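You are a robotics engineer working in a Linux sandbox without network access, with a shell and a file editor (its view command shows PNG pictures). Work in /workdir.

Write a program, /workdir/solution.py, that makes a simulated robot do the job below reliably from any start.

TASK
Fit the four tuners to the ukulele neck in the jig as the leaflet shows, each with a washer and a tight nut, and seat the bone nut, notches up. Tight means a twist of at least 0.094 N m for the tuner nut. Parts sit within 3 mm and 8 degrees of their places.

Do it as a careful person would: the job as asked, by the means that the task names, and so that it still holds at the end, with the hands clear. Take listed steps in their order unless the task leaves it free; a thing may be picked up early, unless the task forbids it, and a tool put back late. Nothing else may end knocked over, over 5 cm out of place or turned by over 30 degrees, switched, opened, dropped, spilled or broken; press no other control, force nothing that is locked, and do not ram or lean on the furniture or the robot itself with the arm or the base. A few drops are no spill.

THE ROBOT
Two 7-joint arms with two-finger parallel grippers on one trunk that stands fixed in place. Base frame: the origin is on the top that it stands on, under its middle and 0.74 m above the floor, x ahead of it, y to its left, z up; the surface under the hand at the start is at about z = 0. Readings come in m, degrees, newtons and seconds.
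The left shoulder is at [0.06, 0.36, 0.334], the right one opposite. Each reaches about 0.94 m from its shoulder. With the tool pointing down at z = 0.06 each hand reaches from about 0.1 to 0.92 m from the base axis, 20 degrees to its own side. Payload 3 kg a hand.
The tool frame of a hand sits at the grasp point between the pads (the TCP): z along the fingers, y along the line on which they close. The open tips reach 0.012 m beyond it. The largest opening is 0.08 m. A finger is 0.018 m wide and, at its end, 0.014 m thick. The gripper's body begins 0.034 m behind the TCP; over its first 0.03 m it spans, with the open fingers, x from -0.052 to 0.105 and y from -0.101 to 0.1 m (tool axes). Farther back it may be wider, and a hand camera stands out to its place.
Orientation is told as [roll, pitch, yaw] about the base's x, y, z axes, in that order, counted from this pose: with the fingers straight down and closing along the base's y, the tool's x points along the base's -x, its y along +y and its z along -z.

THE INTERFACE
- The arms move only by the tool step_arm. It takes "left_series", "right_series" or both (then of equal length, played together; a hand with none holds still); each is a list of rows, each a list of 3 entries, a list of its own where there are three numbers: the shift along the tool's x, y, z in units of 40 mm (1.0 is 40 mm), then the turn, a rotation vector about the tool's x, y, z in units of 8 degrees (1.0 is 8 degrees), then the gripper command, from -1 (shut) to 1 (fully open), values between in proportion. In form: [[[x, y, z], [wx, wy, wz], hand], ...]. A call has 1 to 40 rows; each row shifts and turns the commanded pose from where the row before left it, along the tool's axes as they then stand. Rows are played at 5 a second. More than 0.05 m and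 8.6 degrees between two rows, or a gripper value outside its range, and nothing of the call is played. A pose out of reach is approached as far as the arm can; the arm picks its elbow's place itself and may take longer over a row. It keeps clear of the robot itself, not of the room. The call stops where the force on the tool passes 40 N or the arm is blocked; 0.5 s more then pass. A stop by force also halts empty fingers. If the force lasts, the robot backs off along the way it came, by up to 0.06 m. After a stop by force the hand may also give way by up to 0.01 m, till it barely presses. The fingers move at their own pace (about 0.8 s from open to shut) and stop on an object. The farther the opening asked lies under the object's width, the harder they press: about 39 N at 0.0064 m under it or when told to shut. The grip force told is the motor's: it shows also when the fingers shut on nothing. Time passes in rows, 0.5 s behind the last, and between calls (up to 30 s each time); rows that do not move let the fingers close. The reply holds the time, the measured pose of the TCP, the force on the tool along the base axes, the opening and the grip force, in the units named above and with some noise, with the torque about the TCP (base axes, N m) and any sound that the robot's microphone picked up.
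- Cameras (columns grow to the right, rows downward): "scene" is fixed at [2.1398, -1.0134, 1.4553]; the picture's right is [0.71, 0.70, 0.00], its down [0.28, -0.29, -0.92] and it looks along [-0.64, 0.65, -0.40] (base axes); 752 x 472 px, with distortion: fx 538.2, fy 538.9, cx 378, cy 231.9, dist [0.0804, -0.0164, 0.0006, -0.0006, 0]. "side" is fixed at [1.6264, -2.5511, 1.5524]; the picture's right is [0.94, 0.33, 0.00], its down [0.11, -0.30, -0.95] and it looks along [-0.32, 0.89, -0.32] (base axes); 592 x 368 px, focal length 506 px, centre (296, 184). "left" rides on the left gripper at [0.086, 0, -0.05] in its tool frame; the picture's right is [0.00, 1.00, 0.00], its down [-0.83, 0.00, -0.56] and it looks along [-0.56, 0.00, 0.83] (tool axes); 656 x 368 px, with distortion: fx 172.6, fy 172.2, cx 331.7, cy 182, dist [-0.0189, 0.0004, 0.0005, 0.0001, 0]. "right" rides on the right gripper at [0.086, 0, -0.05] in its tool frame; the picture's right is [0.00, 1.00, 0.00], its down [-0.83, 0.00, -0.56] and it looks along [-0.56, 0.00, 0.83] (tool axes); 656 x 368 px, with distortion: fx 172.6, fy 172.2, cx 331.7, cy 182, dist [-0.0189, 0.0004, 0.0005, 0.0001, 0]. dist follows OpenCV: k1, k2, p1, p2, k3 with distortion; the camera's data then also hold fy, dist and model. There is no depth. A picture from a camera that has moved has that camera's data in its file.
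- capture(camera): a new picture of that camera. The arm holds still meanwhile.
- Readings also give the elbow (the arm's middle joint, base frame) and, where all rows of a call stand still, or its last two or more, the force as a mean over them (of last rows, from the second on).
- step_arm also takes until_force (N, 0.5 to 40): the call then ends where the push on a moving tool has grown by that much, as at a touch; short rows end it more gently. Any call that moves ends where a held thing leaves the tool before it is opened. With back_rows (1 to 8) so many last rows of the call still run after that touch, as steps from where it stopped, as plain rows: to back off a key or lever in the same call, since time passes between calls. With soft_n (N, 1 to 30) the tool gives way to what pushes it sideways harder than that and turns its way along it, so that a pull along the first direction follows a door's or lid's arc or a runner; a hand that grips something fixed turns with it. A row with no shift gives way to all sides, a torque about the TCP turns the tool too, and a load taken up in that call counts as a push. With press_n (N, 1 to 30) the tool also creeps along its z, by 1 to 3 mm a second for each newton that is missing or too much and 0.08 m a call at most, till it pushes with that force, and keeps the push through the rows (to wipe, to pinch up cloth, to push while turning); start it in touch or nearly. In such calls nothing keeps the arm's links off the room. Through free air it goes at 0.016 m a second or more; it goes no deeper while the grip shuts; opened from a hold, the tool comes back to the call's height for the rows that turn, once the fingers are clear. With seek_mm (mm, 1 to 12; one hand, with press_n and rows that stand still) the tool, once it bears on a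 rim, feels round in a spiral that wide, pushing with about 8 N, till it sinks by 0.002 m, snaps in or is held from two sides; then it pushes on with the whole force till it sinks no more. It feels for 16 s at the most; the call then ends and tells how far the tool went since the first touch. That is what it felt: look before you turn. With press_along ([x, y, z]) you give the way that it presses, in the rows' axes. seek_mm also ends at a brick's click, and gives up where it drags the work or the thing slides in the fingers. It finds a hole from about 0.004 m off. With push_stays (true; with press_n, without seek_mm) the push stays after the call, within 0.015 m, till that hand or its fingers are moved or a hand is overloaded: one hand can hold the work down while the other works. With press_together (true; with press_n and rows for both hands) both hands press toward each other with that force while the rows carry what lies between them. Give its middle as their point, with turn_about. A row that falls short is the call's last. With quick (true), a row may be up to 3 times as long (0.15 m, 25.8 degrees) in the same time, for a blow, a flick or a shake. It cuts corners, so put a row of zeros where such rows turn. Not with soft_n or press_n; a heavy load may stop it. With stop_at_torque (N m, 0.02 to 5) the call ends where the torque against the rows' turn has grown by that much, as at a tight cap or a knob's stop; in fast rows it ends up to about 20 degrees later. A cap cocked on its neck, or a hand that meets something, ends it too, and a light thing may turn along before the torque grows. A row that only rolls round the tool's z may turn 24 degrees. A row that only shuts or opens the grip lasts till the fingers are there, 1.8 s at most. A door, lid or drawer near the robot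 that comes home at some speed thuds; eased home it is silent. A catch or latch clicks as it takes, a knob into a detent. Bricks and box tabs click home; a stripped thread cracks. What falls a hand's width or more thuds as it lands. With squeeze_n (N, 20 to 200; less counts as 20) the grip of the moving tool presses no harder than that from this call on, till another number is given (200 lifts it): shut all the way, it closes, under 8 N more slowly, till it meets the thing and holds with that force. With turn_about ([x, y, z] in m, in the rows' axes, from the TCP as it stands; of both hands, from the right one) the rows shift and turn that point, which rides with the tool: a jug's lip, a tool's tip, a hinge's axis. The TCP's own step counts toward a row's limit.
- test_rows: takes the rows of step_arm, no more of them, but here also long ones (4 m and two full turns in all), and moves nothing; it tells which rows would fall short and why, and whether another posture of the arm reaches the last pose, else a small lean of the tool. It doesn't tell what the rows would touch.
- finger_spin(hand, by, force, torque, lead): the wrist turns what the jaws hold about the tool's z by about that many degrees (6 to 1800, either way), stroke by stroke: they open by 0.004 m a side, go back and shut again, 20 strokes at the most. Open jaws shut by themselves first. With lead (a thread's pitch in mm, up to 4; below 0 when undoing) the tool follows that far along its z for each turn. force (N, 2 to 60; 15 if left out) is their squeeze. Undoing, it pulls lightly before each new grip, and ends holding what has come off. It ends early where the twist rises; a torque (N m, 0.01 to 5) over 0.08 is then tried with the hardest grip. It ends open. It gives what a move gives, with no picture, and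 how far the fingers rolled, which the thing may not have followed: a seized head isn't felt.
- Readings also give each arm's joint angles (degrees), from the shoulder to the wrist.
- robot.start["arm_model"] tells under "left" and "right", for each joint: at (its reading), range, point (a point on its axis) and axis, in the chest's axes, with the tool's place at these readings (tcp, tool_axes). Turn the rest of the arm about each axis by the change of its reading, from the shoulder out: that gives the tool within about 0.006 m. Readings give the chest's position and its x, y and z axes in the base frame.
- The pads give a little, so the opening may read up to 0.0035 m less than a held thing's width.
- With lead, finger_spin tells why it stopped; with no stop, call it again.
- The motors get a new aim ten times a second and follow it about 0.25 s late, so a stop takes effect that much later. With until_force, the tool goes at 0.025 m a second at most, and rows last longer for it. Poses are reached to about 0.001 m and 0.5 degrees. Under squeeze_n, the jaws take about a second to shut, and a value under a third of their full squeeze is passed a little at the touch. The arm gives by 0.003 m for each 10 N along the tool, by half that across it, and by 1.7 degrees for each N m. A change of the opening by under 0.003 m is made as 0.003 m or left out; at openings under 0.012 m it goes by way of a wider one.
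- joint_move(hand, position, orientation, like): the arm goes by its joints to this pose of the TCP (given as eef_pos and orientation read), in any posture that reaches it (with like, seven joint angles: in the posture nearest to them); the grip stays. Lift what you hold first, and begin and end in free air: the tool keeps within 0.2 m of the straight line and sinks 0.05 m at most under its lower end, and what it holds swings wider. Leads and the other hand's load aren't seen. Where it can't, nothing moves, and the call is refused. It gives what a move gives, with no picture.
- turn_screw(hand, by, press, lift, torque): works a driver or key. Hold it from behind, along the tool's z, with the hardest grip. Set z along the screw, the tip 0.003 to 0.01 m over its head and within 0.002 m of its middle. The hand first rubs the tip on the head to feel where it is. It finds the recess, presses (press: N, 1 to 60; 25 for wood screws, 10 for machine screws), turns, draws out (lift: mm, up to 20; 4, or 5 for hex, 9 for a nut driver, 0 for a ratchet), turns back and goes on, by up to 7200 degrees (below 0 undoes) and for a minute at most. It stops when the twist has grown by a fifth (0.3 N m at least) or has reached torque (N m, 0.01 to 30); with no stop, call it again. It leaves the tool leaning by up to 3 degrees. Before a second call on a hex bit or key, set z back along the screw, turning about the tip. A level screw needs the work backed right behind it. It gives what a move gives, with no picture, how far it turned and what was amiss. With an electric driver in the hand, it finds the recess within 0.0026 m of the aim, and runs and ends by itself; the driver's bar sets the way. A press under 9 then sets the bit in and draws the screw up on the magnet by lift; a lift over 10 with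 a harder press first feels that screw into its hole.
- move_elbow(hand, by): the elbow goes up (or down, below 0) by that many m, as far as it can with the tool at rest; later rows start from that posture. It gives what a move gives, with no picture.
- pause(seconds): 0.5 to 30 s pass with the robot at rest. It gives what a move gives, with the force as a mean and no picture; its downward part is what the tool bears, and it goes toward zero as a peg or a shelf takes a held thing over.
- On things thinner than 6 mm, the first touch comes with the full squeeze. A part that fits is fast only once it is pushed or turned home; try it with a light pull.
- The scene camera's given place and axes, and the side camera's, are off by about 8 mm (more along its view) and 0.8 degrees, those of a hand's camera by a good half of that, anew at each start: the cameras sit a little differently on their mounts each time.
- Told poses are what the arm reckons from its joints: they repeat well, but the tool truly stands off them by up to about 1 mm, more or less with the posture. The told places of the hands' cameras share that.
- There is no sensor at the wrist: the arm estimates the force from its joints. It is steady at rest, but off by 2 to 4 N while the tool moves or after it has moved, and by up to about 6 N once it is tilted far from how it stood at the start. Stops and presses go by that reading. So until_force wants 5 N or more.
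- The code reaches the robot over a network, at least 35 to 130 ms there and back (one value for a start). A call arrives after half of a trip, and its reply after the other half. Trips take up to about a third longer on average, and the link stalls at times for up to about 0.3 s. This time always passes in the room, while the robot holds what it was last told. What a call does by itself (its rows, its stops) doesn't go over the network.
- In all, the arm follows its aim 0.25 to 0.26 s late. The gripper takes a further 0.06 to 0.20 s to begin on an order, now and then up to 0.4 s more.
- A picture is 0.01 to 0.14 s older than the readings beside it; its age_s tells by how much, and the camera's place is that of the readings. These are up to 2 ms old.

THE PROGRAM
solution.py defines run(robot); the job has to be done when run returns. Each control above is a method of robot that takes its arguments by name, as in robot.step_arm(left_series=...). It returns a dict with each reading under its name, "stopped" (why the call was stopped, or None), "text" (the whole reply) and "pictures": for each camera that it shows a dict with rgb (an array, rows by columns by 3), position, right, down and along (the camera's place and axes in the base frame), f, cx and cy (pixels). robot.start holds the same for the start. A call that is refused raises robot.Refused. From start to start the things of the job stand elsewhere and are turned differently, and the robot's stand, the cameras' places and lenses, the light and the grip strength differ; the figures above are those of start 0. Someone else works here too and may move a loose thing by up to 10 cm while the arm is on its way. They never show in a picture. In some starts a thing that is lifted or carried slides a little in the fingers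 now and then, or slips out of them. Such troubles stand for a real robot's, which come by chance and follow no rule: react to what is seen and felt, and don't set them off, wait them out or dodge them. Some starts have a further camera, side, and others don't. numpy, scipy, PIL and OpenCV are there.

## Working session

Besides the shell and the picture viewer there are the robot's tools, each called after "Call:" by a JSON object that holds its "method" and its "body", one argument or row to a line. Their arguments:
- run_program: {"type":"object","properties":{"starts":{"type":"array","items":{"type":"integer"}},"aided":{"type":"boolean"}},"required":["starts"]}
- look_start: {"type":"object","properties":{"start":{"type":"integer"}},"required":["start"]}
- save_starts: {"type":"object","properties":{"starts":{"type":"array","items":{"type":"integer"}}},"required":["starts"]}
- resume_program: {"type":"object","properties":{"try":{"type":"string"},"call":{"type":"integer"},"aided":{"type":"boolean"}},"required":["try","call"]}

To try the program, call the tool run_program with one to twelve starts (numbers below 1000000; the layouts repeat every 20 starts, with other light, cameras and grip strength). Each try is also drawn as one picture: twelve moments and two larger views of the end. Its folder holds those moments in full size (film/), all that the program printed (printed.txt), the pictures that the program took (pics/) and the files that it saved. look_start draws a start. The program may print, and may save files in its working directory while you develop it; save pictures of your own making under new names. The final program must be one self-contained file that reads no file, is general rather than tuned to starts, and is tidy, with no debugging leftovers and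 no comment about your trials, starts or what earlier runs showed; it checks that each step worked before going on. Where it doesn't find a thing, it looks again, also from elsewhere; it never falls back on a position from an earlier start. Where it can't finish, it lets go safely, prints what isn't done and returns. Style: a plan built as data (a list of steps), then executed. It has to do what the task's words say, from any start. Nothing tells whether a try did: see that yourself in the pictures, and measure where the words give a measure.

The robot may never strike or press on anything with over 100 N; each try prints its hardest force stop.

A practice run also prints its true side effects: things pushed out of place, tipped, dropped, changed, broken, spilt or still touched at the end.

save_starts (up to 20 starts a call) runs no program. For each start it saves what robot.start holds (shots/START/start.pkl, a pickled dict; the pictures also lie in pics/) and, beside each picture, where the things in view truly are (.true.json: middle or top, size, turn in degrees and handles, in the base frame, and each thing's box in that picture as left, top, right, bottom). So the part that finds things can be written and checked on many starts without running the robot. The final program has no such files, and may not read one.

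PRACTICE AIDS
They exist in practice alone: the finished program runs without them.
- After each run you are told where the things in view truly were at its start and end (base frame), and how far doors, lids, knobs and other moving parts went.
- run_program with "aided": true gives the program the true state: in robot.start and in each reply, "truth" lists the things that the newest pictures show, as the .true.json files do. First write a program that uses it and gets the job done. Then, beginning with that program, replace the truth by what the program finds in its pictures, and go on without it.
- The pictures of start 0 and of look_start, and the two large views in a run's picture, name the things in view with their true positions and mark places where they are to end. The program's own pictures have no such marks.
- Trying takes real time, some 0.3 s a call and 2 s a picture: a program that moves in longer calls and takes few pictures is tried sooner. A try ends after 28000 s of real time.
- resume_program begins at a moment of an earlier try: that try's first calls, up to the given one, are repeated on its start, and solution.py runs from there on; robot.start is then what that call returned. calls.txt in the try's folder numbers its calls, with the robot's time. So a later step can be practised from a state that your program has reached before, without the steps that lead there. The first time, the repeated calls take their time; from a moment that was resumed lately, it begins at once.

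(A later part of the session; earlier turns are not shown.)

View /workdir/runs/032_start19/dbg.png

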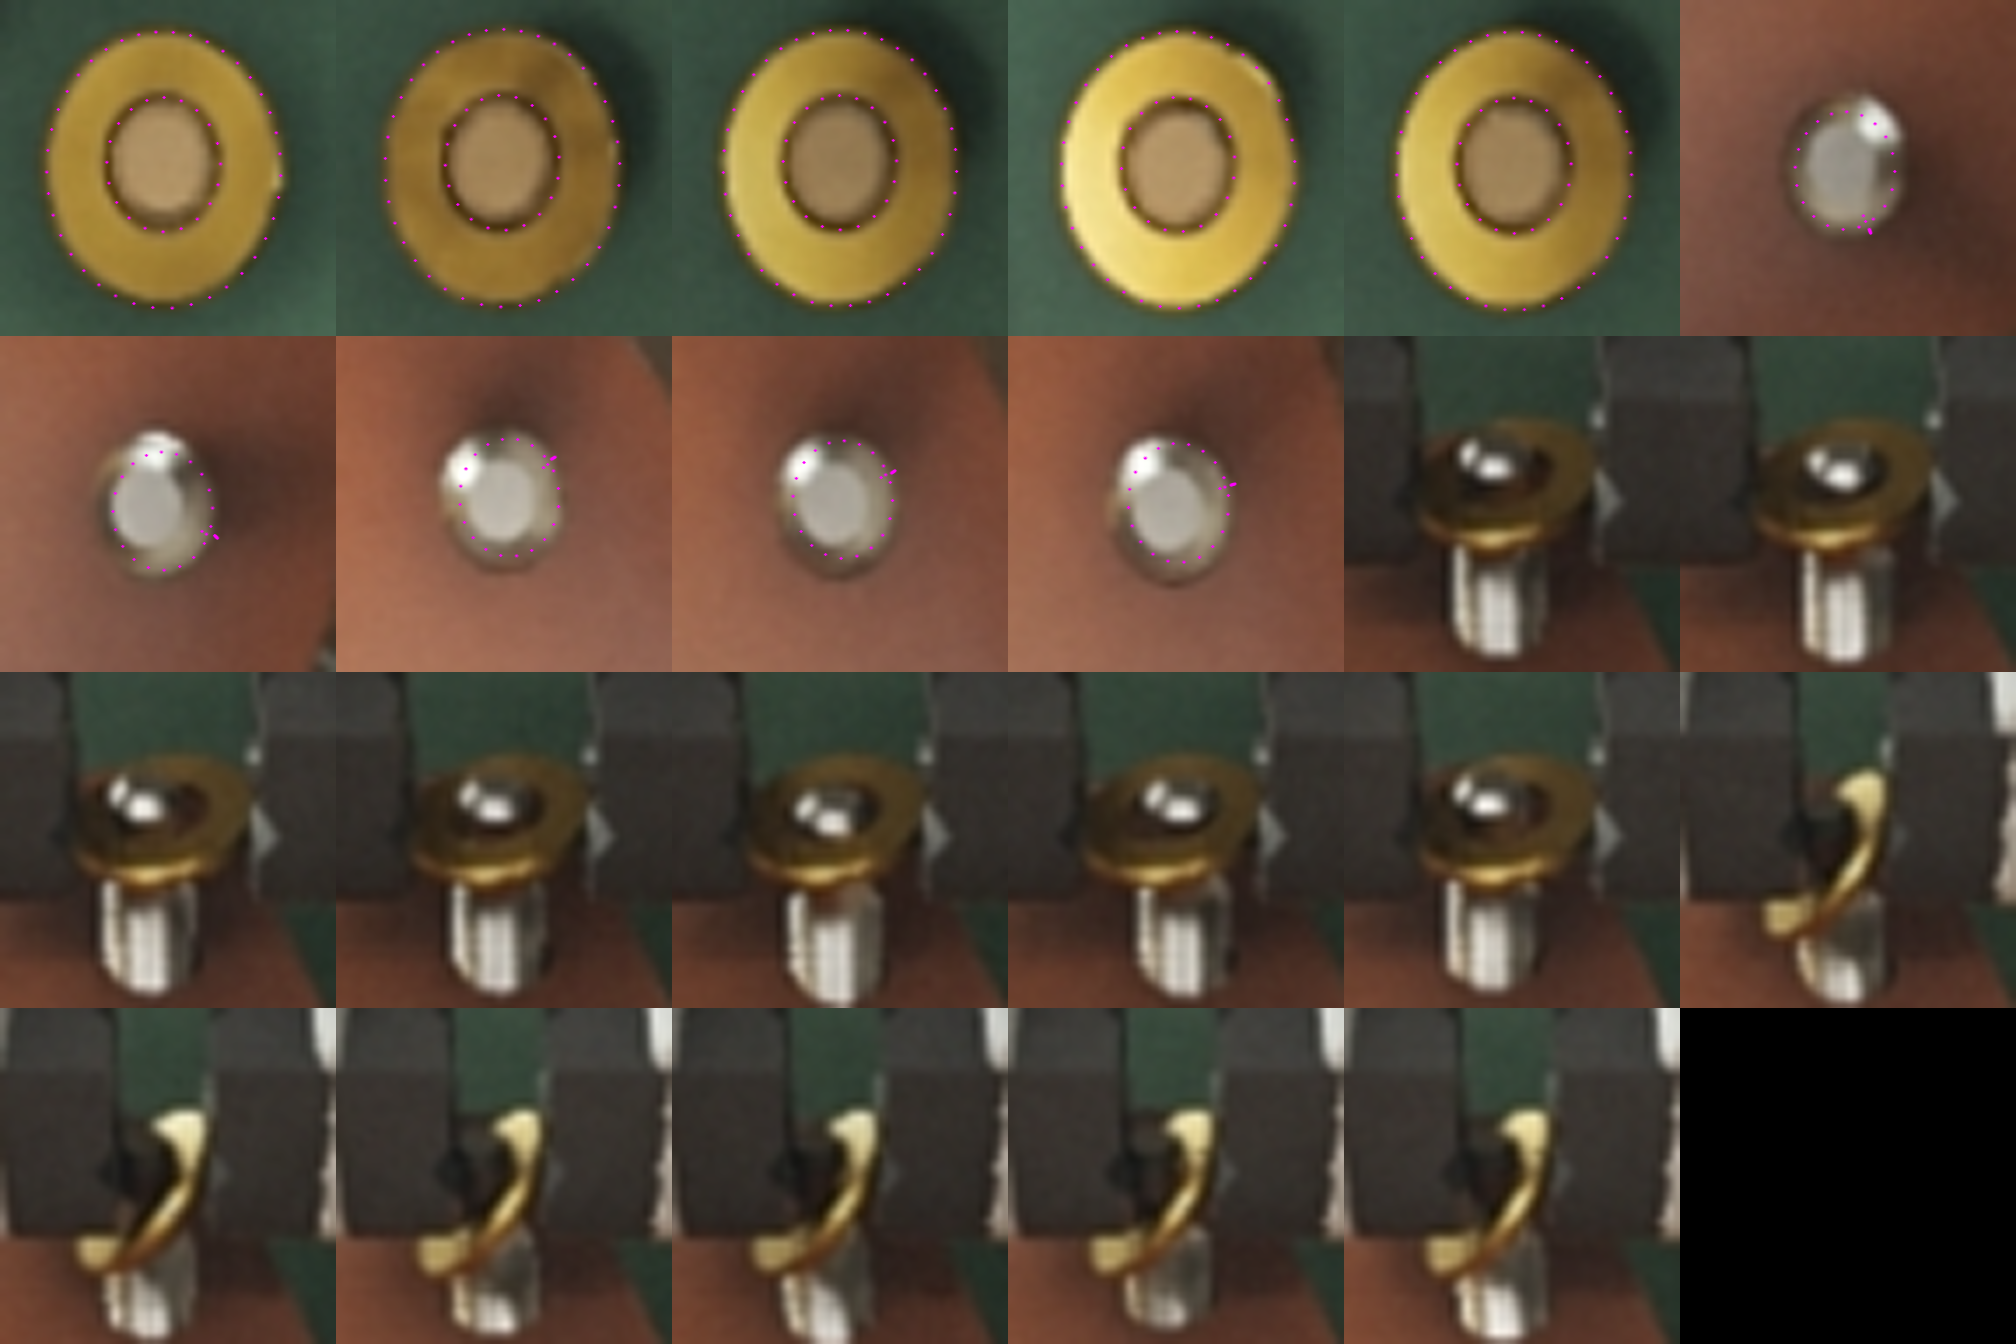

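```bash
cd /workdir; cat src/10_geometry.py src/20_shapes.py
```

```text
"""Fit four tuners, washers, nuts and the bone nut to a ukulele neck in its jig.

Lengths are millimetres, angles are degrees and poses are 4x4 matrices in the base
frame. Parts are found by fitting their edges to pictures of the hand cameras.
"""
import itertools
from dataclasses import dataclass
from functools import cached_property, lru_cache

import cv2
import numpy as np
from scipy.spatial.transform import Rotation


class Trouble(Exception):
    """A step did not work."""


class Astray(Trouble):
    """The jig or the neck is not where it was believed to be."""


# ---------------------------------------------------------------- geometry

X, Y, Z = np.eye(3)
FINGERS_DOWN = np.diag([-1.0, 1.0, -1.0, 1.0])


def shift(x=0.0, y=0.0, z=0.0):
    pose = np.eye(4)
    pose[:3, 3] = x, y, z
    return pose


def turn(axis, degrees=1.0):
    """Rotation by the vector axis * degrees."""
    pose = np.eye(4)
    pose[:3, :3] = cv2.Rodrigues(np.radians(np.asarray(axis, float) * degrees))[0]
    return pose


def turn_vector(pose):
    return Rotation.from_matrix(pose[:3, :3]).as_rotvec(degrees=True)


def inverse(pose):
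    return np.linalg.inv(pose)


def apply(pose, points):
    return np.asarray(points, float) @ pose[:3, :3].T + pose[:3, 3]


def about(point, motion):
    """The motion, carried out about a point instead of the origin."""
    return shift(*point) @ motion @ shift(*-np.asarray(point, float))


def blend(start, end, share):
    pose = start @ turn(turn_vector(inverse(start) @ end), share)
    pose[:3, 3] = start[:3, 3] + share * (end[:3, 3] - start[:3, 3])
    return pose


def gap(first, second):
    """Distance and angle between two poses."""
    between = inverse(first) @ second
    return np.linalg.norm(between[:3, 3]), np.linalg.norm(turn_vector(between))


def unit(vectors):
    vectors = np.asarray(vectors, float)
    return vectors / (np.linalg.norm(vectors, axis=-1, keepdims=True) + 1e-12)


def onto(first, second):
    """The least turn that takes one unit vector to another."""
    axis = np.cross(first, second)
    return turn(unit(axis), np.degrees(np.arctan2(np.linalg.norm(axis), first @ second)))


def wrap(degrees):
    return (degrees + 180) % 360 - 180


def bearing(vector):
    return np.degrees(np.arctan2(vector[1], vector[0]))


def level(degrees):
    """The horizontal unit vector with this bearing."""
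    return turn(Z, degrees)[:3, 0]


def tilt(pose):
    """Angle between the pose's z and the vertical."""
    return np.degrees(np.arccos(np.clip(pose[2, 2], -1, 1)))


def tool_down(point, yaw):
    """Tool pose with the fingers straight down; the camera trails behind the yaw."""
    return shift(*point) @ turn(Z, yaw) @ FINGERS_DOWN


def tool_yaw(pose):
    return bearing(pose[:3, 1]) - 90


def raised(pose, height):
    return shift(0, 0, height) @ pose


def between(poses, stride, swing):
    """Poses along the straight lines from the first pose through the others."""
    for start, end in zip(poses, poses[1:]):
        distance, angle = gap(start, end)
        count = int(max(1, np.ceil(distance / stride), np.ceil(angle / swing)))
        yield from (blend(start, end, (i + 1) / count) for i in range(count))


# ---------------------------------------------------------------- shapes

class Solid:
    """A convex body between two outlines with equally many corners."""

    def __init__(self, bottom, top, smooth=False, rims=(1.0, 1.0), sides=1.0):
        bottom, top = np.asarray(bottom, float), np.asarray(top, float)
        count = len(bottom)
        self.corners = np.vstack([bottom, top])
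        walls = np.cross(np.roll(bottom, -1, 0) - bottom, top - bottom)
        caps = [np.cross(rim[1] - rim[0], rim[2] - rim[1]) for rim in (bottom, top)]
        normals = unit(np.vstack([walls, caps]))
        anchors = np.vstack([bottom, bottom[:1], top[:1]])
        outward = np.sign(((anchors - self.corners.mean(0)) * normals).sum(1))
        self.normals = normals * outward[:, None]
        self.offsets = (anchors * self.normals).sum(1)
        self.edges = []  # start, end, the two faces' normals, outline only, weight
        for i in range(count):
            wall, before = self.normals[i], self.normals[i - 1]
            self.edges.append((bottom[i], top[i], wall, before, smooth, sides))
            for rim, cap, weight in zip((bottom, top), self.normals[count:], rims):
                self.edges.append((rim[i], rim[(i + 1) % count], wall, cap, False, weight))


def ring(radius, z, count=20, x=0.0, y=0.0):
    angles = np.arange(count) * 2 * np.pi / count
    return np.c_[x + radius * np.cos(angles), y + radius * np.sin(angles), np.full(count, z)]


def outline(corners, z):
    return np.c_[corners, np.full(len(corners), z)]


def rectangle(xs, ys):
    return [(xs[0], ys[0]), (xs[1], ys[0]), (xs[1], ys[1]), (xs[0], ys[1])]


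def mirrored(half):
    """A closed outline from its half at positive x."""
    return list(half) + [(-x, y) for x, y in half[::-1] if x]


def prism(corners, zs, **options):
    return Solid(outline(corners, zs[0]), outline(corners, zs[1]), **options)


def box(xs, ys, zs, **options):
    return prism(rectangle(xs, ys), zs, **options)


def cone(radii, zs, frame=np.eye(4), **options):
    ends = [apply(frame, ring(radius, z)) for radius, z in zip(radii, zs)]
    return Solid(*ends, smooth=True, **options)


def marks(points, facing=Z, closed=True, weight=1.0):
    """Edges drawn on a face."""
    points = np.asarray(points, float)
    pairs = zip(points, np.roll(points, -1, 0)) if closed else zip(points, points[1:])
    return [(start, end, facing, facing, False, weight) for start, end in pairs]


class Shape:
    """Solids and marks, sampled along their edges."""

    def __init__(self, solids, drawn=(), spacing=1.5):
        self.solids = solids
        self.corners = np.vstack([solid.corners for solid in solids])
        self.centre = (self.corners.min(0) + self.corners.max(0)) / 2
        self.half = self.corners.max(0) - self.centre
        self.normals = np.vstack([solid.normals for solid in solids])
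        self.offsets = np.concatenate([solid.offsets for solid in solids])
        self.first_face = np.cumsum([0] + [len(solid.offsets) for solid in solids[:-1]])
        samples = []
        for start, end, *rest in [edge for solid in solids for edge in solid.edges] + list(drawn):
            count = max(1, round(np.linalg.norm(end - start) / spacing))
            samples += [(start + (end - start) * (i + 0.5) / count, unit(end - start), *rest)
                        for i in range(count)]
        columns = [np.array(column) for column in zip(*samples)]
        self.skeleton = np.vstack([columns[0], self.corners])
        (self.points, self.tangents, self.face_a, self.face_b, self.outline_only,
         self.weights) = (column[columns[-1] > 0] for column in columns)

    def distance(self, points):
        """Distance of points from the body, below zero inside it."""
        heights = points @ self.normals.T - self.offsets
        return np.maximum.reduceat(heights, self.first_face, axis=1).min(1)

    def hides(self, points, eye, margin):
        """Whether the body, grown by a margin, stands between the eye and each point."""
        heights = points @ self.normals.T - self.offsets - margin
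        rates = (eye - points) @ self.normals.T
        crossing = -heights / np.where(np.abs(rates) < 1e-9, 1e-9, rates)
        enter = np.maximum.reduceat(np.where(rates < 0, crossing, 0), self.first_face, axis=1)
        leave = np.minimum.reduceat(np.where(rates < 0, 1, crossing), self.first_face, axis=1)
        return (np.maximum(enter, 0) < np.minimum(leave, 1)).any(1)

    def in_sight(self, eye):
        """Which edge samples show from an eye in the shape's frame."""
        sight = eye - self.points
        front_a, front_b = (sight * self.face_a).sum(1) > 0, (sight * self.face_b).sum(1) > 0
        seen = np.flatnonzero(np.where(self.outline_only, front_a ^ front_b, front_a | front_b))
        return seen[~self.hides(self.points[seen], eye, -0.4)]


class Thing:
    """A shape at the pose where it is believed to be."""

    def __init__(self, shape, pose, kind=None, score=0.0):
        self.shape, self.kind = shape, kind
        self.score = score  # how well it matched the pictures
        self.seat = None  # its pose in the jig's frame, once it is fitted
        self.snags = 0  # how often handling it has failed
        self.put(pose)

    def put(self, pose):
        corners = apply(pose, self.shape.corners)
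        self.pose, self.low, self.high = pose, corners.min(0), corners.max(0)

    @property
    def centre(self):
        return apply(self.pose, self.shape.centre)

    def clearance(self, other, enough=12.0):
        """The gap to another thing, below zero where they overlap."""
        least = max((self.low - other.high).max(), (other.low - self.high).max())
        if least > enough:
            return least
        least, between_them = enough, inverse(other.pose) @ self.pose
        for body, points in ((other.shape, apply(between_them, self.shape.skeleton)),
                             (self.shape, apply(inverse(between_them), other.shape.skeleton))):
            near = (np.abs(points - body.centre) < body.half + enough).all(1)
            if near.any():
                least = min(least, body.distance(points[near]).min())
        return least


# ---------------------------------------------------------------- the parts
# The jig's frame lies on the bench under its middle, with the neck's head towards -y.
# The neck's frame is the jig's when it is seated; the others' z is up when they are fitted.

MAT_TOP, PLATE_TOP, BLOCK_TOP, POCKET_FLOOR = 10.0, 22.0, 56.0, 48.0
HEAD_BOTTOM, HEAD_TOP, SLOT_FLOOR, FRETBOARD_TOP = 60.0, 72.0, 73.0, 79.0
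POSTS = [(19.0, -173.0), (19.0, -127.0), (-19.0, -173.0), (-19.0, -127.0)]
PEGS = [(0.0, 258.0), (0.0, 304.0), (-46.0, 258.0), (-46.0, 304.0)]
PEG_SHOULDER, REST_TOP = 18.0, 48.0
SLOT_Y = -88.0
BUSH_TOP, POST_TOP = 32.0, 43.0
WASHER_HEIGHT, NUT_HEIGHT, BONE_HEIGHT = 1.6, 6.5, 10.0
FINGERTIP = 12.4
UNSEEN = dict(rims=(0, 0), sides=0)  # for solids whose edges are not looked for


def tuner_shape(side, spacing=1.5):
    """A tuner with its shaft along x, offset to the left (side 1) or right (side -1)."""
    knob = [(23, -6.5), (25, -9), (33, -9), (36.6, -5.5), (36.6, 5.5), (33, 9), (25, 9), (23, 6.5)]
    return Shape([
        box((-9.6, 9.6), (-9.6, 9.6), (0, 11.3), rims=(0.4, 1), sides=0.5),
        cone((3.85, 3.85), (11.3, BUSH_TOP), rims=(0, 0)),
        cone((3, 2.2), (BUSH_TOP, 37.3), rims=(0, 0)),
        cone((2.2, 3), (37.3, 42.2), rims=(0, 1)),
        cone((2.1, 2.1), (9.6, 23), shift(0, 5 * side, 6) @ turn(Y, 90), rims=(0, 0)),
        prism(np.add(knob, (0, 5 * side)), (3.2, 8.8), smooth=True)], spacing=spacing)


def jig_shape():
    drawn = []
    for x, y in POSTS:
        out = np.sign(x)
        rim = [(15.5, 1.5), (10.3, 1.5), (10.3, -10.3), (-10.3, -10.3), (-10.3, 10.3), (10.3, 10.3)]
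        drawn += marks([(x + out * u, y + v, BLOCK_TOP) for u, v in rim], closed=False, weight=2)
    solids = [box((-60, 60), (-210, 210), (MAT_TOP, PLATE_TOP), rims=(0, 0.2), sides=0),
              box((-34.5, 34.5), (-198, -102), (PLATE_TOP, BLOCK_TOP), rims=(0, 0.7), sides=0)]
    solids += [box(xs, (144, 184), (PLATE_TOP, 32), rims=(0, 0), sides=0)
               for xs in ((27, 37), (-37, -27))]
    return Shape(solids, drawn, spacing=2.5)


def neck_shapes():
    """The head by itself, and the whole neck."""
    half = [(22.5, -206.5), (32.8, -196), (32.8, -110), (18, -94)]
    head = prism(mirrored(half), (HEAD_BOTTOM, HEAD_TOP), **UNSEEN)
    drawn = marks(outline(half[::-1] + [(0, -201)] + [(-x, y) for x, y in half], HEAD_TOP), closed=False)
    for x, y in POSTS:
        drawn += marks(ring(4.25, HEAD_TOP, 16, x, y), weight=2)
    frets = -85 + 432 * (1 - 2 ** (-np.arange(16) / 12))
    dots = [edge for fret in (5, 7, 10, 12, 15)
            for edge in marks(ring(2.6, FRETBOARD_TOP, 8, 0, frets[fret - 1:fret + 1].mean()))]
    return Shape([head], drawn, spacing=2.5), Shape([
        head, box((-18, 18), (-94, -91), (HEAD_BOTTOM, 76), rims=(0, 1), sides=0),
        prism(mirrored([(17.8, -85), (23.5, 210.5)]), (73, FRETBOARD_TOP), rims=(0, 0.6), sides=0),
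        Solid(outline(mirrored([(10, -94), (13, 178)]), 58),
              outline(mirrored([(17.8, -94), (22.8, 178)]), 73), **UNSEEN),
        Solid(outline(rectangle((-13, 13), (152, 178)), PLATE_TOP),
              outline(rectangle((-20, 20), (145, 178)), 66), **UNSEEN)], drawn + dots, spacing=2.5)


def ring_part(solid, hole, height):
    return Shape([solid], marks(ring(hole, height)) + marks(ring(hole, 0), -Z), spacing=1.2)


def bone_shape():
    notches = []
    for y in (-13.9, -13.1, -4.9, -4.1, 4.1, 4.9, 13.1, 13.9):
        notches += marks([(-2, y, BONE_HEIGHT), (2, y, BONE_HEIGHT)], closed=False, weight=0.5)
    return Shape([box((-2.5, 2.5), (-18, 18), (0, BONE_HEIGHT))], notches, spacing=1.2)


def mat_shape():
    """The mat with its pegs and the neck's rest; its frame is that of an unmoved jig."""
    solids = [box((-90, 230), (-360, 360), (0, MAT_TOP), **UNSEEN),
              box((140, 190), (-175, -125), (MAT_TOP, REST_TOP), rims=(0, 0.3), sides=0)]
    solids += [prism(ring(5.5, 0, 8, x, y)[:, :2], (MAT_TOP, PEG_SHOULDER), **UNSEEN) for x, y in PEGS]
    return Shape(solids, marks(outline(rectangle((-87, 227), (-357, 357)), MAT_TOP)), spacing=5)


@lru_cache
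def finger_shape(opening):
    """The fingers at this opening, in the tool's frame."""
    solids = []
    for side in (-1, 1):
        def section(inner, outer, half, z):
            return outline(rectangle((-half, half), side * (opening / 2 + np.array([inner, outer]))), z)
        solids += [Solid(section(0, 14, 9, FINGERTIP), section(0, 14, 9, -6)),
                   Solid(section(7, 15, 10, -6), section(11, 26, 12, -21)),
                   Solid(section(11, 26, 12, -21), section(11, 26, 12, -36))]
    return Shape(solids, spacing=3)


HAND = Shape([box((-34, 34), (-104, 104), (-125, -32)), box((-55, 109), (-22, 22), (-100, -39)),
              prism(ring(60, 0, 8)[:, :2], (-290, -125))], spacing=6)
FOREARM = Shape([prism(ring(80, 0, 8)[:, :2], (-60, 250))], spacing=15)
LEAFLET = Shape([Solid(outline(rectangle((-92.5, 92.5), (-210, 210)), 0),
                       outline(rectangle((-3, 3), (-210, 210)), 265))], spacing=8)
MAT = mat_shape()
TUNERS = {side: tuner_shape(side) for side in (1, -1)}
JIG = jig_shape()
HEAD, NECK = neck_shapes()
WASHER = ring_part(cone((8.5, 8.5), (0, WASHER_HEIGHT), rims=(0.3, 1), sides=0), 4.15, WASHER_HEIGHT)
NUT = ring_part(Solid(ring(7.6, 0, 6), ring(7.6, NUT_HEIGHT, 6), sides=0.4), 3.9, NUT_HEIGHT)
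BONE = bone_shape()
```

```bash
cd /workdir; cat src/30_vision.py src/40_find.py
```

```text
# ---------------------------------------------------------------- pictures and edge fitting

class View:
    """A picture of a hand camera."""

    def __init__(self, picture, arm):
        self.rgb = picture["rgb"]
        self.arm, self.tool = arm, arm.pose
        self.fingers = finger_shape(round(arm.opening))
        self.focal = np.array([picture["f"], picture.get("fy", picture["f"])])
        self.middle = np.array([picture["cx"], picture["cy"]])
        self.lens = np.array(picture.get("dist", np.zeros(5)), float)

    @property
    def camera(self):
        return self.tool @ self.arm.mount

    @property
    def eye(self):
        return self.camera[:3, 3]

    @cached_property
    def shades(self):
        """Logarithmic colours, in which an edge is as strong in shadow as in light."""
        return np.log(self.rgb.astype(np.float32) + 25)

    @cached_property
    def directions(self):
        """Edge direction as a doubled-angle vector whose length saturates with contrast."""
        smooth = cv2.GaussianBlur(self.shades, (0, 0), 0.6)
        du, dv = (cv2.Sobel(smooth, -1, *order, scale=1 / 8) for order in ((1, 0), (0, 1)))
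        field = np.dstack([(du * du - dv * dv).sum(2), 2 * (du * dv).sum(2)])
        return field / ((du * du + dv * dv).sum(2, keepdims=True) + 0.07 ** 2)

    @cached_property
    def open_pixels(self):
        """Where the picture shows something else than the hand itself."""
        mask = np.zeros(self.rgb.shape[:2], np.uint8)
        mask[2:int(self.middle[1] + 0.78 * self.focal[1]), 2:-2] = 1
        for solid in self.fingers.solids:
            corners = self.project(apply(self.tool, solid.corners))
            cv2.fillConvexPoly(mask, cv2.convexHull(corners.round().astype(np.int32)), 0)
        return cv2.erode(mask, np.ones((3, 3))).astype(np.float32)

    def project(self, points):
        return self.pixels(apply(inverse(self.camera), points))

    def pixels(self, local):
        depth = np.maximum(local[..., 2], 1.0)
        u, v = local[..., 0] / depth, local[..., 1] / depth
        k1, k2, p1, p2, k3 = self.lens.tolist()
        r2 = np.minimum(u * u + v * v, 9)
        radial = 1 + r2 * (k1 + r2 * (k2 + r2 * k3))
        return self.middle + self.focal * np.stack([u * radial + 2 * p1 * u * v + p2 * (r2 + 2 * u * u),
                                                    v * radial + p1 * (r2 + 2 * v * v) + 2 * p2 * u * v], -1)

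    def slopes(self, points):
        """Pixels moved per millimetre along each base axis."""
        here = self.project(points)
        return np.stack([(self.project(points + 0.1 * axis) - here) * 10 for axis in np.eye(3)], -1)

    def sample(self, image, pixels):
        pixels = pixels.astype(np.float32)
        return cv2.remap(image, pixels[..., 0], pixels[..., 1], cv2.INTER_LINEAR,
                         borderMode=cv2.BORDER_REPLICATE)

    def pick(self, image, pixels):
        columns, rows = (np.clip(pixels[..., i] + 0.5, 0, image.shape[1 - i] - 1).astype(int) for i in (0, 1))
        return image[rows, columns]

    def shows(self, points, hidden_by=()):
        """Whether points lie in the picture and are covered by neither the hand nor other things."""
        pixels = self.project(points)
        local, eye = apply(inverse(self.tool), points), apply(inverse(self.tool), self.eye)
        seen = ((pixels > 3) & (pixels < np.array(self.rgb.shape[1::-1]) - 4)).all(1)
        seen &= local[:, 2] - eye[2] > 0.26 * np.abs(eye[0] - local[:, 0])
        seen &= ~self.fingers.hides(local, eye, 0.5)
        for thing in hidden_by:
            frame = inverse(thing.pose)
            seen &= ~thing.shape.hides(apply(frame, points), apply(frame, self.eye), -0.3)
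        return seen

    def edges(self, shape, pose, hidden_by=()):
        """The shape's visible edge samples: points, pixels, normals, slopes across, weights."""
        seen = shape.in_sight(apply(inverse(pose), self.eye))
        seen = seen[self.shows(apply(pose, shape.points[seen]), hidden_by)]
        points = apply(pose, shape.points[seen])
        slopes = self.slopes(points)
        along = np.einsum("nij,nj->ni", slopes, shape.tangents[seen] @ pose[:3, :3].T)
        normals = unit(along[:, ::-1] * (-1, 1))
        weights = shape.weights[seen] * np.minimum(1, np.linalg.norm(along, axis=1))
        return points, self.project(points), normals, np.einsum("ni,nij->nj", normals, slopes), weights

    def nearest_edges(self, pixels, normals, reach):
        """Offset along each normal to the likeliest edge, and how distinct that edge is."""
        if not len(pixels):
            return np.zeros(0), np.zeros(0)
        half = int(5 * max(1, reach)) + 1
        steps = np.arange(-half, half + 1) / 2
        lines = pixels[:, None] + steps[:, None] * normals[:, None]
        along = normals[:, None, ::-1] * (-1, 1)
        profile = sum(self.sample(self.shades, lines + k * along) for k in (-1, 0, 1)) / 3
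        contrast, steps = np.linalg.norm(profile[:, 2:] - profile[:, :-2], axis=2), steps[1:-1]
        rows = np.arange(len(pixels))
        best = (contrast * np.exp(-0.5 * (steps / (1.5 * reach)) ** 2)).argmax(1)
        for _ in range(2):
            around = np.clip(best[:, None] + (-1, 0, 1), 0, len(steps) - 1)
            best = around[rows, contrast[rows[:, None], around].argmax(1)]
        peak = contrast[rows, best]
        crest = np.maximum(contrast - 0.5 * peak[:, None], 0) * (np.abs(steps - steps[best, None]) <= 1.5)
        return crest @ steps / (crest.sum(1) + 1e-9), peak ** 2 / (peak ** 2 + 0.08 ** 2)


def doubled(normals):
    u, v = normals[..., 0], normals[..., 1]
    return np.stack([u * u - v * v, 2 * u * v], -1)


def support(shape, pose, views, hidden_by=()):
    """How much of the shape's edges the pictures show at this pose, and how much they should."""
    total, weight = 0.0, 3.0
    for view in views:
        _, pixels, normals, _, weights = view.edges(shape, pose, hidden_by)
        if len(pixels):
            found = view.sample(view.directions, pixels[None])[0]
            total += (found * doubled(normals)).sum(1) @ weights
            weight += weights.sum()
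    return total, weight


def match(shape, pose, views, hidden_by=()):
    """How well the pictures show the shape at this pose, from about 0 to 1."""
    return np.divide(*support(shape, pose, views, hidden_by))


def evidence(shape, pose, views, hidden_by=()):
    """A score to choose between shapes or poses that show different amounts of edge."""
    return np.dot(support(shape, pose, views, hidden_by), (1, -0.25))


def robust_step(rows, offsets, weights, reach, slack, so_far):
    """Least squares that discounts stray edges and keeps within the slack of the first guess."""
    rows, step = rows * slack, np.zeros(len(slack))
    prior = so_far / np.maximum(slack, 1e-9)
    for _ in range(5):
        trust = 4 * weights / (1 + ((offsets - rows @ step) / (0.7 * reach)) ** 2) ** 2
        step = np.linalg.solve(rows.T @ (trust[:, None] * rows) + np.eye(len(slack)),
                               rows.T @ (trust * offsets) - prior)
    return step * slack


def motion_rows(frame, points, slopes):
    """Pixels moved by shifts along and turns about a frame's axes."""
    local = slopes @ frame[:3, :3]
    return np.c_[local, np.radians(np.cross(apply(inverse(frame), points), local))]


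def small_motion(step):
    return shift(*step[:3]) @ turn(step[3:])


COARSE, FINE = (4, 3, 2, 1.5, 1, 1, 0.7, 0.7), (1.5, 1, 1, 0.7, 0.7)
FREE, FLAT, SLIDING = (2, 2, 2, 5, 5, 5), (2, 2, 0, 0, 0, 5), (1, 1, 0, 0, 0, 0)


def fit(shape, pose, views, slack=FREE, reaches=FINE, hidden_by=(), frame=None):
    """Refine a pose; slack is its doubt along and about a frame, by default upright at its centre."""
    slack, so_far = np.array(slack, float), np.zeros(6)
    frame = inverse(pose) @ (shift(*apply(pose, shape.centre)) if frame is None else frame)
    for reach in reaches:
        terms = []
        for view in views:
            points, pixels, normals, slopes, weights = view.edges(shape, pose, hidden_by)
            offsets, distinct = view.nearest_edges(pixels, normals, reach)
            terms.append((motion_rows(pose @ frame, points, slopes), offsets, weights * distinct))
        step = robust_step(*map(np.concatenate, zip(*terms)), reach, slack, so_far)
        pose, so_far = pose @ frame @ small_motion(step) @ inverse(frame), so_far + step
    return pose


def fit_mount(arm, shape, pose, views, reaches, hidden_by=()):
    """Refine the camera's place on the hand together with a shape's place on the bench."""
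    slack, so_far = np.array([5, 5, 8, 0.6, 0.6, 0.6, 8, 8, 0, 0, 0, 2]), np.zeros(12)
    for reach in reaches:
        terms = []
        for view in views:
            points, pixels, normals, slopes, weights = view.edges(shape, pose, hidden_by)
            offsets, distinct = view.nearest_edges(pixels, normals, reach)
            rows = np.c_[-motion_rows(view.camera, points, slopes), motion_rows(pose, points, slopes)]
            terms.append((rows, offsets, weights * distinct))
        step = robust_step(*map(np.concatenate, zip(*terms)), reach, slack, so_far)
        arm.mount = arm.mount @ small_motion(step[:6])
        pose, so_far = pose @ small_motion(step[6:]), so_far + step
    return pose


def rough_match(shape, poses, views, blur, thin):
    """The match of many poses at once, on blurred edges and with every thin-th sample."""
    chosen = np.random.default_rng(0).permutation(len(shape.points))[::thin]
    points, tangents, weights = shape.points[chosen], shape.tangents[chosen], shape.weights[chosen]
    total, weight = np.zeros(len(poses)), np.full(len(poses), 3.0)
    for view in views:
        field = cv2.GaussianBlur(view.directions * view.open_pixels[..., None], (0, 0), blur)
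        for part in np.array_split(np.arange(len(poses)), len(poses) * len(chosen) // 300000 + 1):
            local = (inverse(view.camera) @ poses[part])[:, :3].astype(np.float32)
            eyes = -np.einsum("nji,nj->ni", local[..., :3], local[..., 3])
            front_a, front_b = (eyes @ face[chosen].T > (points * face[chosen]).sum(1)
                                for face in (shape.face_a, shape.face_b))
            pose, sample = np.nonzero(np.where(shape.outline_only[chosen], front_a ^ front_b, front_a | front_b))
            place = (local @ np.c_[points, np.ones(len(points))].T.astype(np.float32))[pose, :, sample]
            way = (local[..., :3] @ tangents.T.astype(np.float32))[pose, :, sample]
            along = way[:, :2] - place[:, :2] * way[:, 2:] / np.maximum(place[:, 2:], 1)
            length = np.linalg.norm(along, axis=1) + 1e-9
            pixels = view.pixels(place)
            counts = weights[sample] * np.minimum(length, 1) * view.pick(view.open_pixels, pixels)
            agree = -(view.pick(field, pixels) * doubled(along / length[:, None])).sum(1)
            total[part] += np.bincount(pose, agree * counts, len(part))
            weight[part] += np.bincount(pose, counts, len(part))
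    return total / np.maximum(weight, 0.6 * weight.max())


def search(shape, poses, views, blur=1.5, thin=3, count=1, apart=6.0):
    """The best matching of many poses, each unlike the better ones."""
    found, scores = [], rough_match(shape, poses, views, blur, thin)
    order = np.argsort(-scores)[:3000]
    tips = np.einsum("nij,kj->nki", poses[order, :3, :3], shape.centre + np.diag(shape.half)) + poses[order, None, :3, 3]
    while len(order) and len(found) < count:
        found.append(poses[order[0]])
        unlike = np.linalg.norm(tips - tips[0], axis=2).max(1) > apart
        order, tips = order[unlike], tips[unlike]
    return found


def scattered(poses, centre, count, shifts, swing):
    """The poses and random neighbours of them, shifted along and turned about their own axes."""
    chance = np.random.default_rng(count)
    poses = np.repeat(poses, count, 0)
    motions = np.tile(np.eye(4), (len(poses), 1, 1))
    motions[:, :3, :3] = Rotation.from_rotvec(chance.normal(0, swing, (len(poses), 3)), degrees=True).as_matrix()
    motions[:, :3, 3] = centre - motions[:, :3, :3] @ centre + chance.normal(0, shifts, (len(poses), 3))
    motions[::count] = np.eye(4)
    return poses @ motions


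def steps(reach, step):
    return np.arange(-(reach // step), reach // step + 1) * step


def grid(xs, ys, zs=(0,)):
    return np.stack(np.meshgrid(xs, ys, zs, indexing="ij"), -1)


def spread(turns, places, anchor=(0, 0, 0)):
    """Every turn combined with every place of the anchor."""
    places = np.reshape(places, (-1, 3))
    poses = np.repeat(np.asarray(turns) @ shift(*-np.asarray(anchor, float)), len(places), 0)
    poses[:, :3, 3] += np.tile(places, (len(turns), 1))
    return poses


# ---------------------------------------------------------------- finding things in pictures

def blurred(image, sigma):
    return cv2.GaussianBlur(image.astype(np.float32), (0, 0), sigma)


def peaks(image, apart, count):
    """Indices of the highest local maxima."""
    rows, columns = np.nonzero(image == cv2.dilate(image, np.ones((apart, apart))))
    order = np.argsort(-image[rows, columns])[:count]
    return list(zip(rows[order], columns[order]))


def best_fit(shape, poses, views, slack, reaches, hidden_by=()):
    """The pose that matches best after fitting, and its match."""
    fitted = [fit(shape, pose, views, slack, reaches, hidden_by) for pose in poses]
    pose = max(fitted, key=lambda pose: evidence(shape, pose, views, hidden_by))
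    return pose, match(shape, pose, views, hidden_by)


def find_mat(views):
    """Find the mat with a camera whose place on the hand is still rough, and improve that."""
    places = grid(400 + steps(120, 6), steps(240, 8), (-10, 0, 10))
    pose = search(MAT, spread([turn(Z, yaw) for yaw in steps(15, 1.5)], places), views, 3, 6)[0]
    return fit_mount(views[0].arm, MAT, raised(pose, -pose[2, 3]), views, (12, 10, 8, 6) + COARSE)


def find_flat(shape, near, reach, swing, views, hidden_by=()):
    """Find a big thing that stands flat, within a reach and a swing of a pose."""
    poses = spread([near @ turn(Z, yaw) for yaw in steps(swing, 1.5)], grid(*(steps(r, 4) for r in reach)))
    return best_fit(shape, search(shape, poses, views, 1.5, 5, count=3), views, (4, 4, 0, 0, 0, 2), COARSE, hidden_by)


def find_neck(mat, views):
    """Find the neck, starting from the red of its head."""
    cells = apply(mat, grid(np.arange(-60, 250, 5), steps(520, 5), [40]).reshape(-1, 3))
    red = np.max([view.pick(blurred(view.shades[..., 0] - view.shades[..., 1], 4) * view.open_pixels,
                            view.project(cells)) for view in views], 0)
    places = cells[np.argsort(-red)[:400], None] + np.outer((-20, 0, 20), Z)
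    heads = spread([turn(Z, yaw) for yaw in range(0, 360, 9)], places, HEAD.centre + 6 * Z)
    swings = [about(HEAD.centre, turn(Z, yaw) @ turn(X, pitch)) for yaw in steps(10, 1) for pitch in range(-6, 13, 3)]
    poses = [search(NECK, fit(HEAD, head, views, (5, 5, 10, 3, 3, 5), (5, 4, 3, 2)) @ np.array(swings), views)[0]
             for head in search(HEAD, heads, views, 2, 3, count=6, apart=15)]
    return best_fit(NECK, poses, views, (3, 3, 5, 4, 4, 3), COARSE)


class Ground:
    """The height of the table and of the level tops of some things."""

    def __init__(self, things):
        self.heights = np.zeros((1600, 1000), np.float32)
        tops = [apply(thing.pose, solid.corners) for thing in things for solid in thing.shape.solids]
        for top in sorted(tops, key=lambda top: top[:, 2].max()):
            corners = np.round(top[:, :2] + (0, 800)).astype(np.int32)
            cv2.fillConvexPoly(self.heights, cv2.convexHull(corners), float(top[:, 2].max()))

    def under(self, points):
        return self.heights[np.clip(points[..., 1] + 800.5, 0, 1599).astype(int),
                            np.clip(points[..., 0] + 0.5, 0, 999).astype(int)]

    def settle(self, shape, poses):
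        """The poses, raised or lowered till the shape touches the ground."""
        points = shape.skeleton[::len(shape.skeleton) // 60 + 1]
        points = np.vstack([points, shape.corners[::len(shape.corners) // 60 + 1]]).astype(np.float32)
        points = points @ poses[:, :3, :3].transpose(0, 2, 1).astype(np.float32) + poses[:, None, :3, 3]
        poses = poses.copy()
        poses[:, 2, 3] += (self.under(points) - points[..., 2]).max(1)
        return poses


def paleness(colours):
    """Grey and white stand out from the green mat, the wood and any mix of the two."""
    value = np.log(colours + 8.0) @ (0.4, -1.4, 1)
    return value + 1.5 - cv2.medianBlur(np.clip(value * 100 + 150, 0, 255).astype(np.uint8), 25) / 100


def warmth(colours):
    """Orange and brass are warmer than the wood."""
    value = np.log(colours + 8.0) @ (1, 0, -1)
    around = cv2.medianBlur(np.clip(value * 100 + 50, 0, 255).astype(np.uint8), 31) / 100 - 0.5
    return np.clip(value - np.maximum(around, np.percentile(around, 70)), 0, 0.7) / 4


@dataclass(frozen=True, eq=False)
class Kind:
    """A kind of loose part, and how it shows in pictures."""
    name: str
    count: int
    shapes: tuple
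    cue: object  # colours to a map in which the part is a spot
    faintest: float  # spot that is worth a fit
    sure: float  # match from close by that leaves no doubt
    spot_size: float
    spot_heights: tuple
    anchor: tuple  # where the spot is in the first shape; in its mirror image, y is opposite
    period: float  # turning by this about z changes nothing
    step: float  # between the orientations that are tried

    def anchor_of(self, shape):
        return np.multiply(self.anchor, (1, 1 if shape is self.shapes[0] else -1, 1))

    @cached_property
    def flat_turns(self):
        return [turn(Z, yaw) for yaw in np.arange(0, self.period, self.step / 2)]

    @cached_property
    def any_turns(self):
        most = 180 if self.period == 360 else 90
        return [turn(Z, yaw) @ turn(Y, lean) @ turn(Z, spin)
                for lean in np.arange(self.step, most + 1, self.step)
                for yaw in np.linspace(0, 360, 1 + int(360 * np.sin(np.radians(lean)) / self.step), False)
                for spin in np.arange(0, self.period, self.step)]


TUNER_KIND = Kind("tuner", 4, (TUNERS[1], TUNERS[-1]), warmth, 0.025, 0.35, 4, (7, 17, 28, 39), (30, 5, 6), 360, 12)
WASHER_KIND = Kind("washer", 4, (WASHER,), warmth, 0.015, 0.45, 5, (2,), (0, 0, 1), 1, 15)
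NUT_KIND = Kind("nut", 4, (NUT,), paleness, 0.025, 0.42, 3.5, (5,), (0, 0, 3), 60, 20)
BONE_KIND = Kind("bone nut", 1, (BONE,), paleness, 0.025, 0.45, 7, (6,), (0, 0, 5), 180, 15)
KINDS = (TUNER_KIND, WASHER_KIND, BONE_KIND, NUT_KIND)


def spots(kind, cells, views, ground, hidden_by):
    """Places over a 1.5 mm grid of cells whose colour suggests a kind of part, likeliest first."""
    layers = []
    for height in kind.spot_heights:
        points = np.dstack([cells[..., :2], ground.under(cells) + height])
        total, weight, some = 0, 0.1, points[::4, ::4]
        for view in views:
            shown = np.kron(view.shows(some.reshape(-1, 3), hidden_by).reshape(some.shape[:2]), np.ones((4, 4)))
            shown = cv2.erode(shown[:points.shape[0], :points.shape[1]], np.ones((5, 5)))
            shown *= (200 / np.linalg.norm(points - view.eye, axis=2)) ** 3
            total, weight = total + shown * kind.cue(view.sample(view.rgb, view.project(points))), weight + shown
        layers.append((blurred(total / weight, kind.spot_size / 1.5), points))
    strength = np.max([layer for layer, _ in layers], 0)
    return [max(layers, key=lambda layer: layer[0][peak])[1][peak]
            for peak in peaks(strength, 9, 40) if strength[peak] > kind.faintest]


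def laid_flat(shape, pose, views, ground, hidden_by):
    """The pose refitted with the shape's most nearly upright axis exactly so, on the ground."""
    up = np.abs(pose[2, :3]).argmax()
    centre = apply(pose, shape.centre)
    pose = about(centre, onto(pose[:3, up] * np.sign(pose[2, up]), Z)) @ pose
    pose = raised(pose, ground.under(centre) - apply(pose, shape.corners)[:, 2].min())
    return fit(shape, pose, views, FLAT, FINE, hidden_by)


def notch_evidence(pose, views, hidden_by):
    """Above zero where the bone nut shows dark notches at this pose, below where they are lacking."""
    notches = grid((-1.5, 0, 1.5), (-13.5, -4.5, 4.5, 13.5), [BONE_HEIGHT]).reshape(-1, 3)
    across = apply(pose, notches[:, None] + np.outer((-2.2, 2.2, -0.6, 0, 0.6), Y))
    total = 0.0
    for view in views:
        facing = unit(view.eye - apply(pose, BONE.centre)) @ pose[:3, 2]
        light = view.sample(view.shades, view.project(across)).mean(2)
        darkness = np.clip(light[:, :2].min(1) - light[:, 2:].min(1), -0.03, 0.12)
        total += max(facing, 0) * (darkness - 0.02) @ view.shows(across[:, 3], hidden_by)
    return total


def identify(kind, spot, views, ground, hidden_by, thorough, guesses=()):
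    """The part that best explains a spot; only flat or guessed poses are tried unless thorough."""
    views = sorted((view for view in views if view.shows(spot[None])[0]),
                   key=lambda view: np.linalg.norm(view.eye - spot))[:4]
    turns = kind.flat_turns + kind.any_turns * thorough
    shifts = steps(min(kind.spot_size * 1.8, (30000 / len(turns)) ** 0.5), 2)
    if not views:
        return Thing(kind.shapes[0], shift(*spot), kind)
    options = []
    for shape in kind.shapes:
        anchor = kind.anchor_of(shape)
        poses = ground.settle(shape, spread(turns, spot + grid(shifts, shifts), anchor))
        misfit = np.abs(poses[:, 2] @ np.r_[anchor, 1] - spot[2])
        poses = [*search(shape, poses[misfit < misfit.min() + 12], views, 1.7, 3, 40 if thorough else 4, 4), *guesses]
        for blur, scale, count in ((1.4, 1.0, 12), (0.8, 0.4, 3)):
            near = scattered(poses, shape.centre, 200, scale * (1 + 0.12 * shape.half), scale * 6)
            poses = search(shape, near, views, blur, 2, count, 3)
        options.append((shape, best_fit(shape, [*poses, *guesses], views, FREE, COARSE[3:], hidden_by)[0]))
    shape, pose = max(options, key=lambda option: evidence(*option, views, hidden_by))
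    ways_up = pose, pose @ about(shape.centre, turn(Y, 180))
    if kind is BONE_KIND:
        pose = max(ways_up, key=lambda way: notch_evidence(way, views, hidden_by))
    elif kind is not TUNER_KIND:
        pose = min(ways_up, key=tilt)
    flat = laid_flat(shape, pose, views, ground, hidden_by)
    free_match, flat_match = (match(shape, option, views, hidden_by) for option in (pose, flat))
    is_flat = flat_match > free_match - 0.05 and gap(flat, pose)[1] < (25 if kind is BONE_KIND else 12)
    return Thing(shape, flat if is_flat else pose, kind, max(free_match, flat_match))
```

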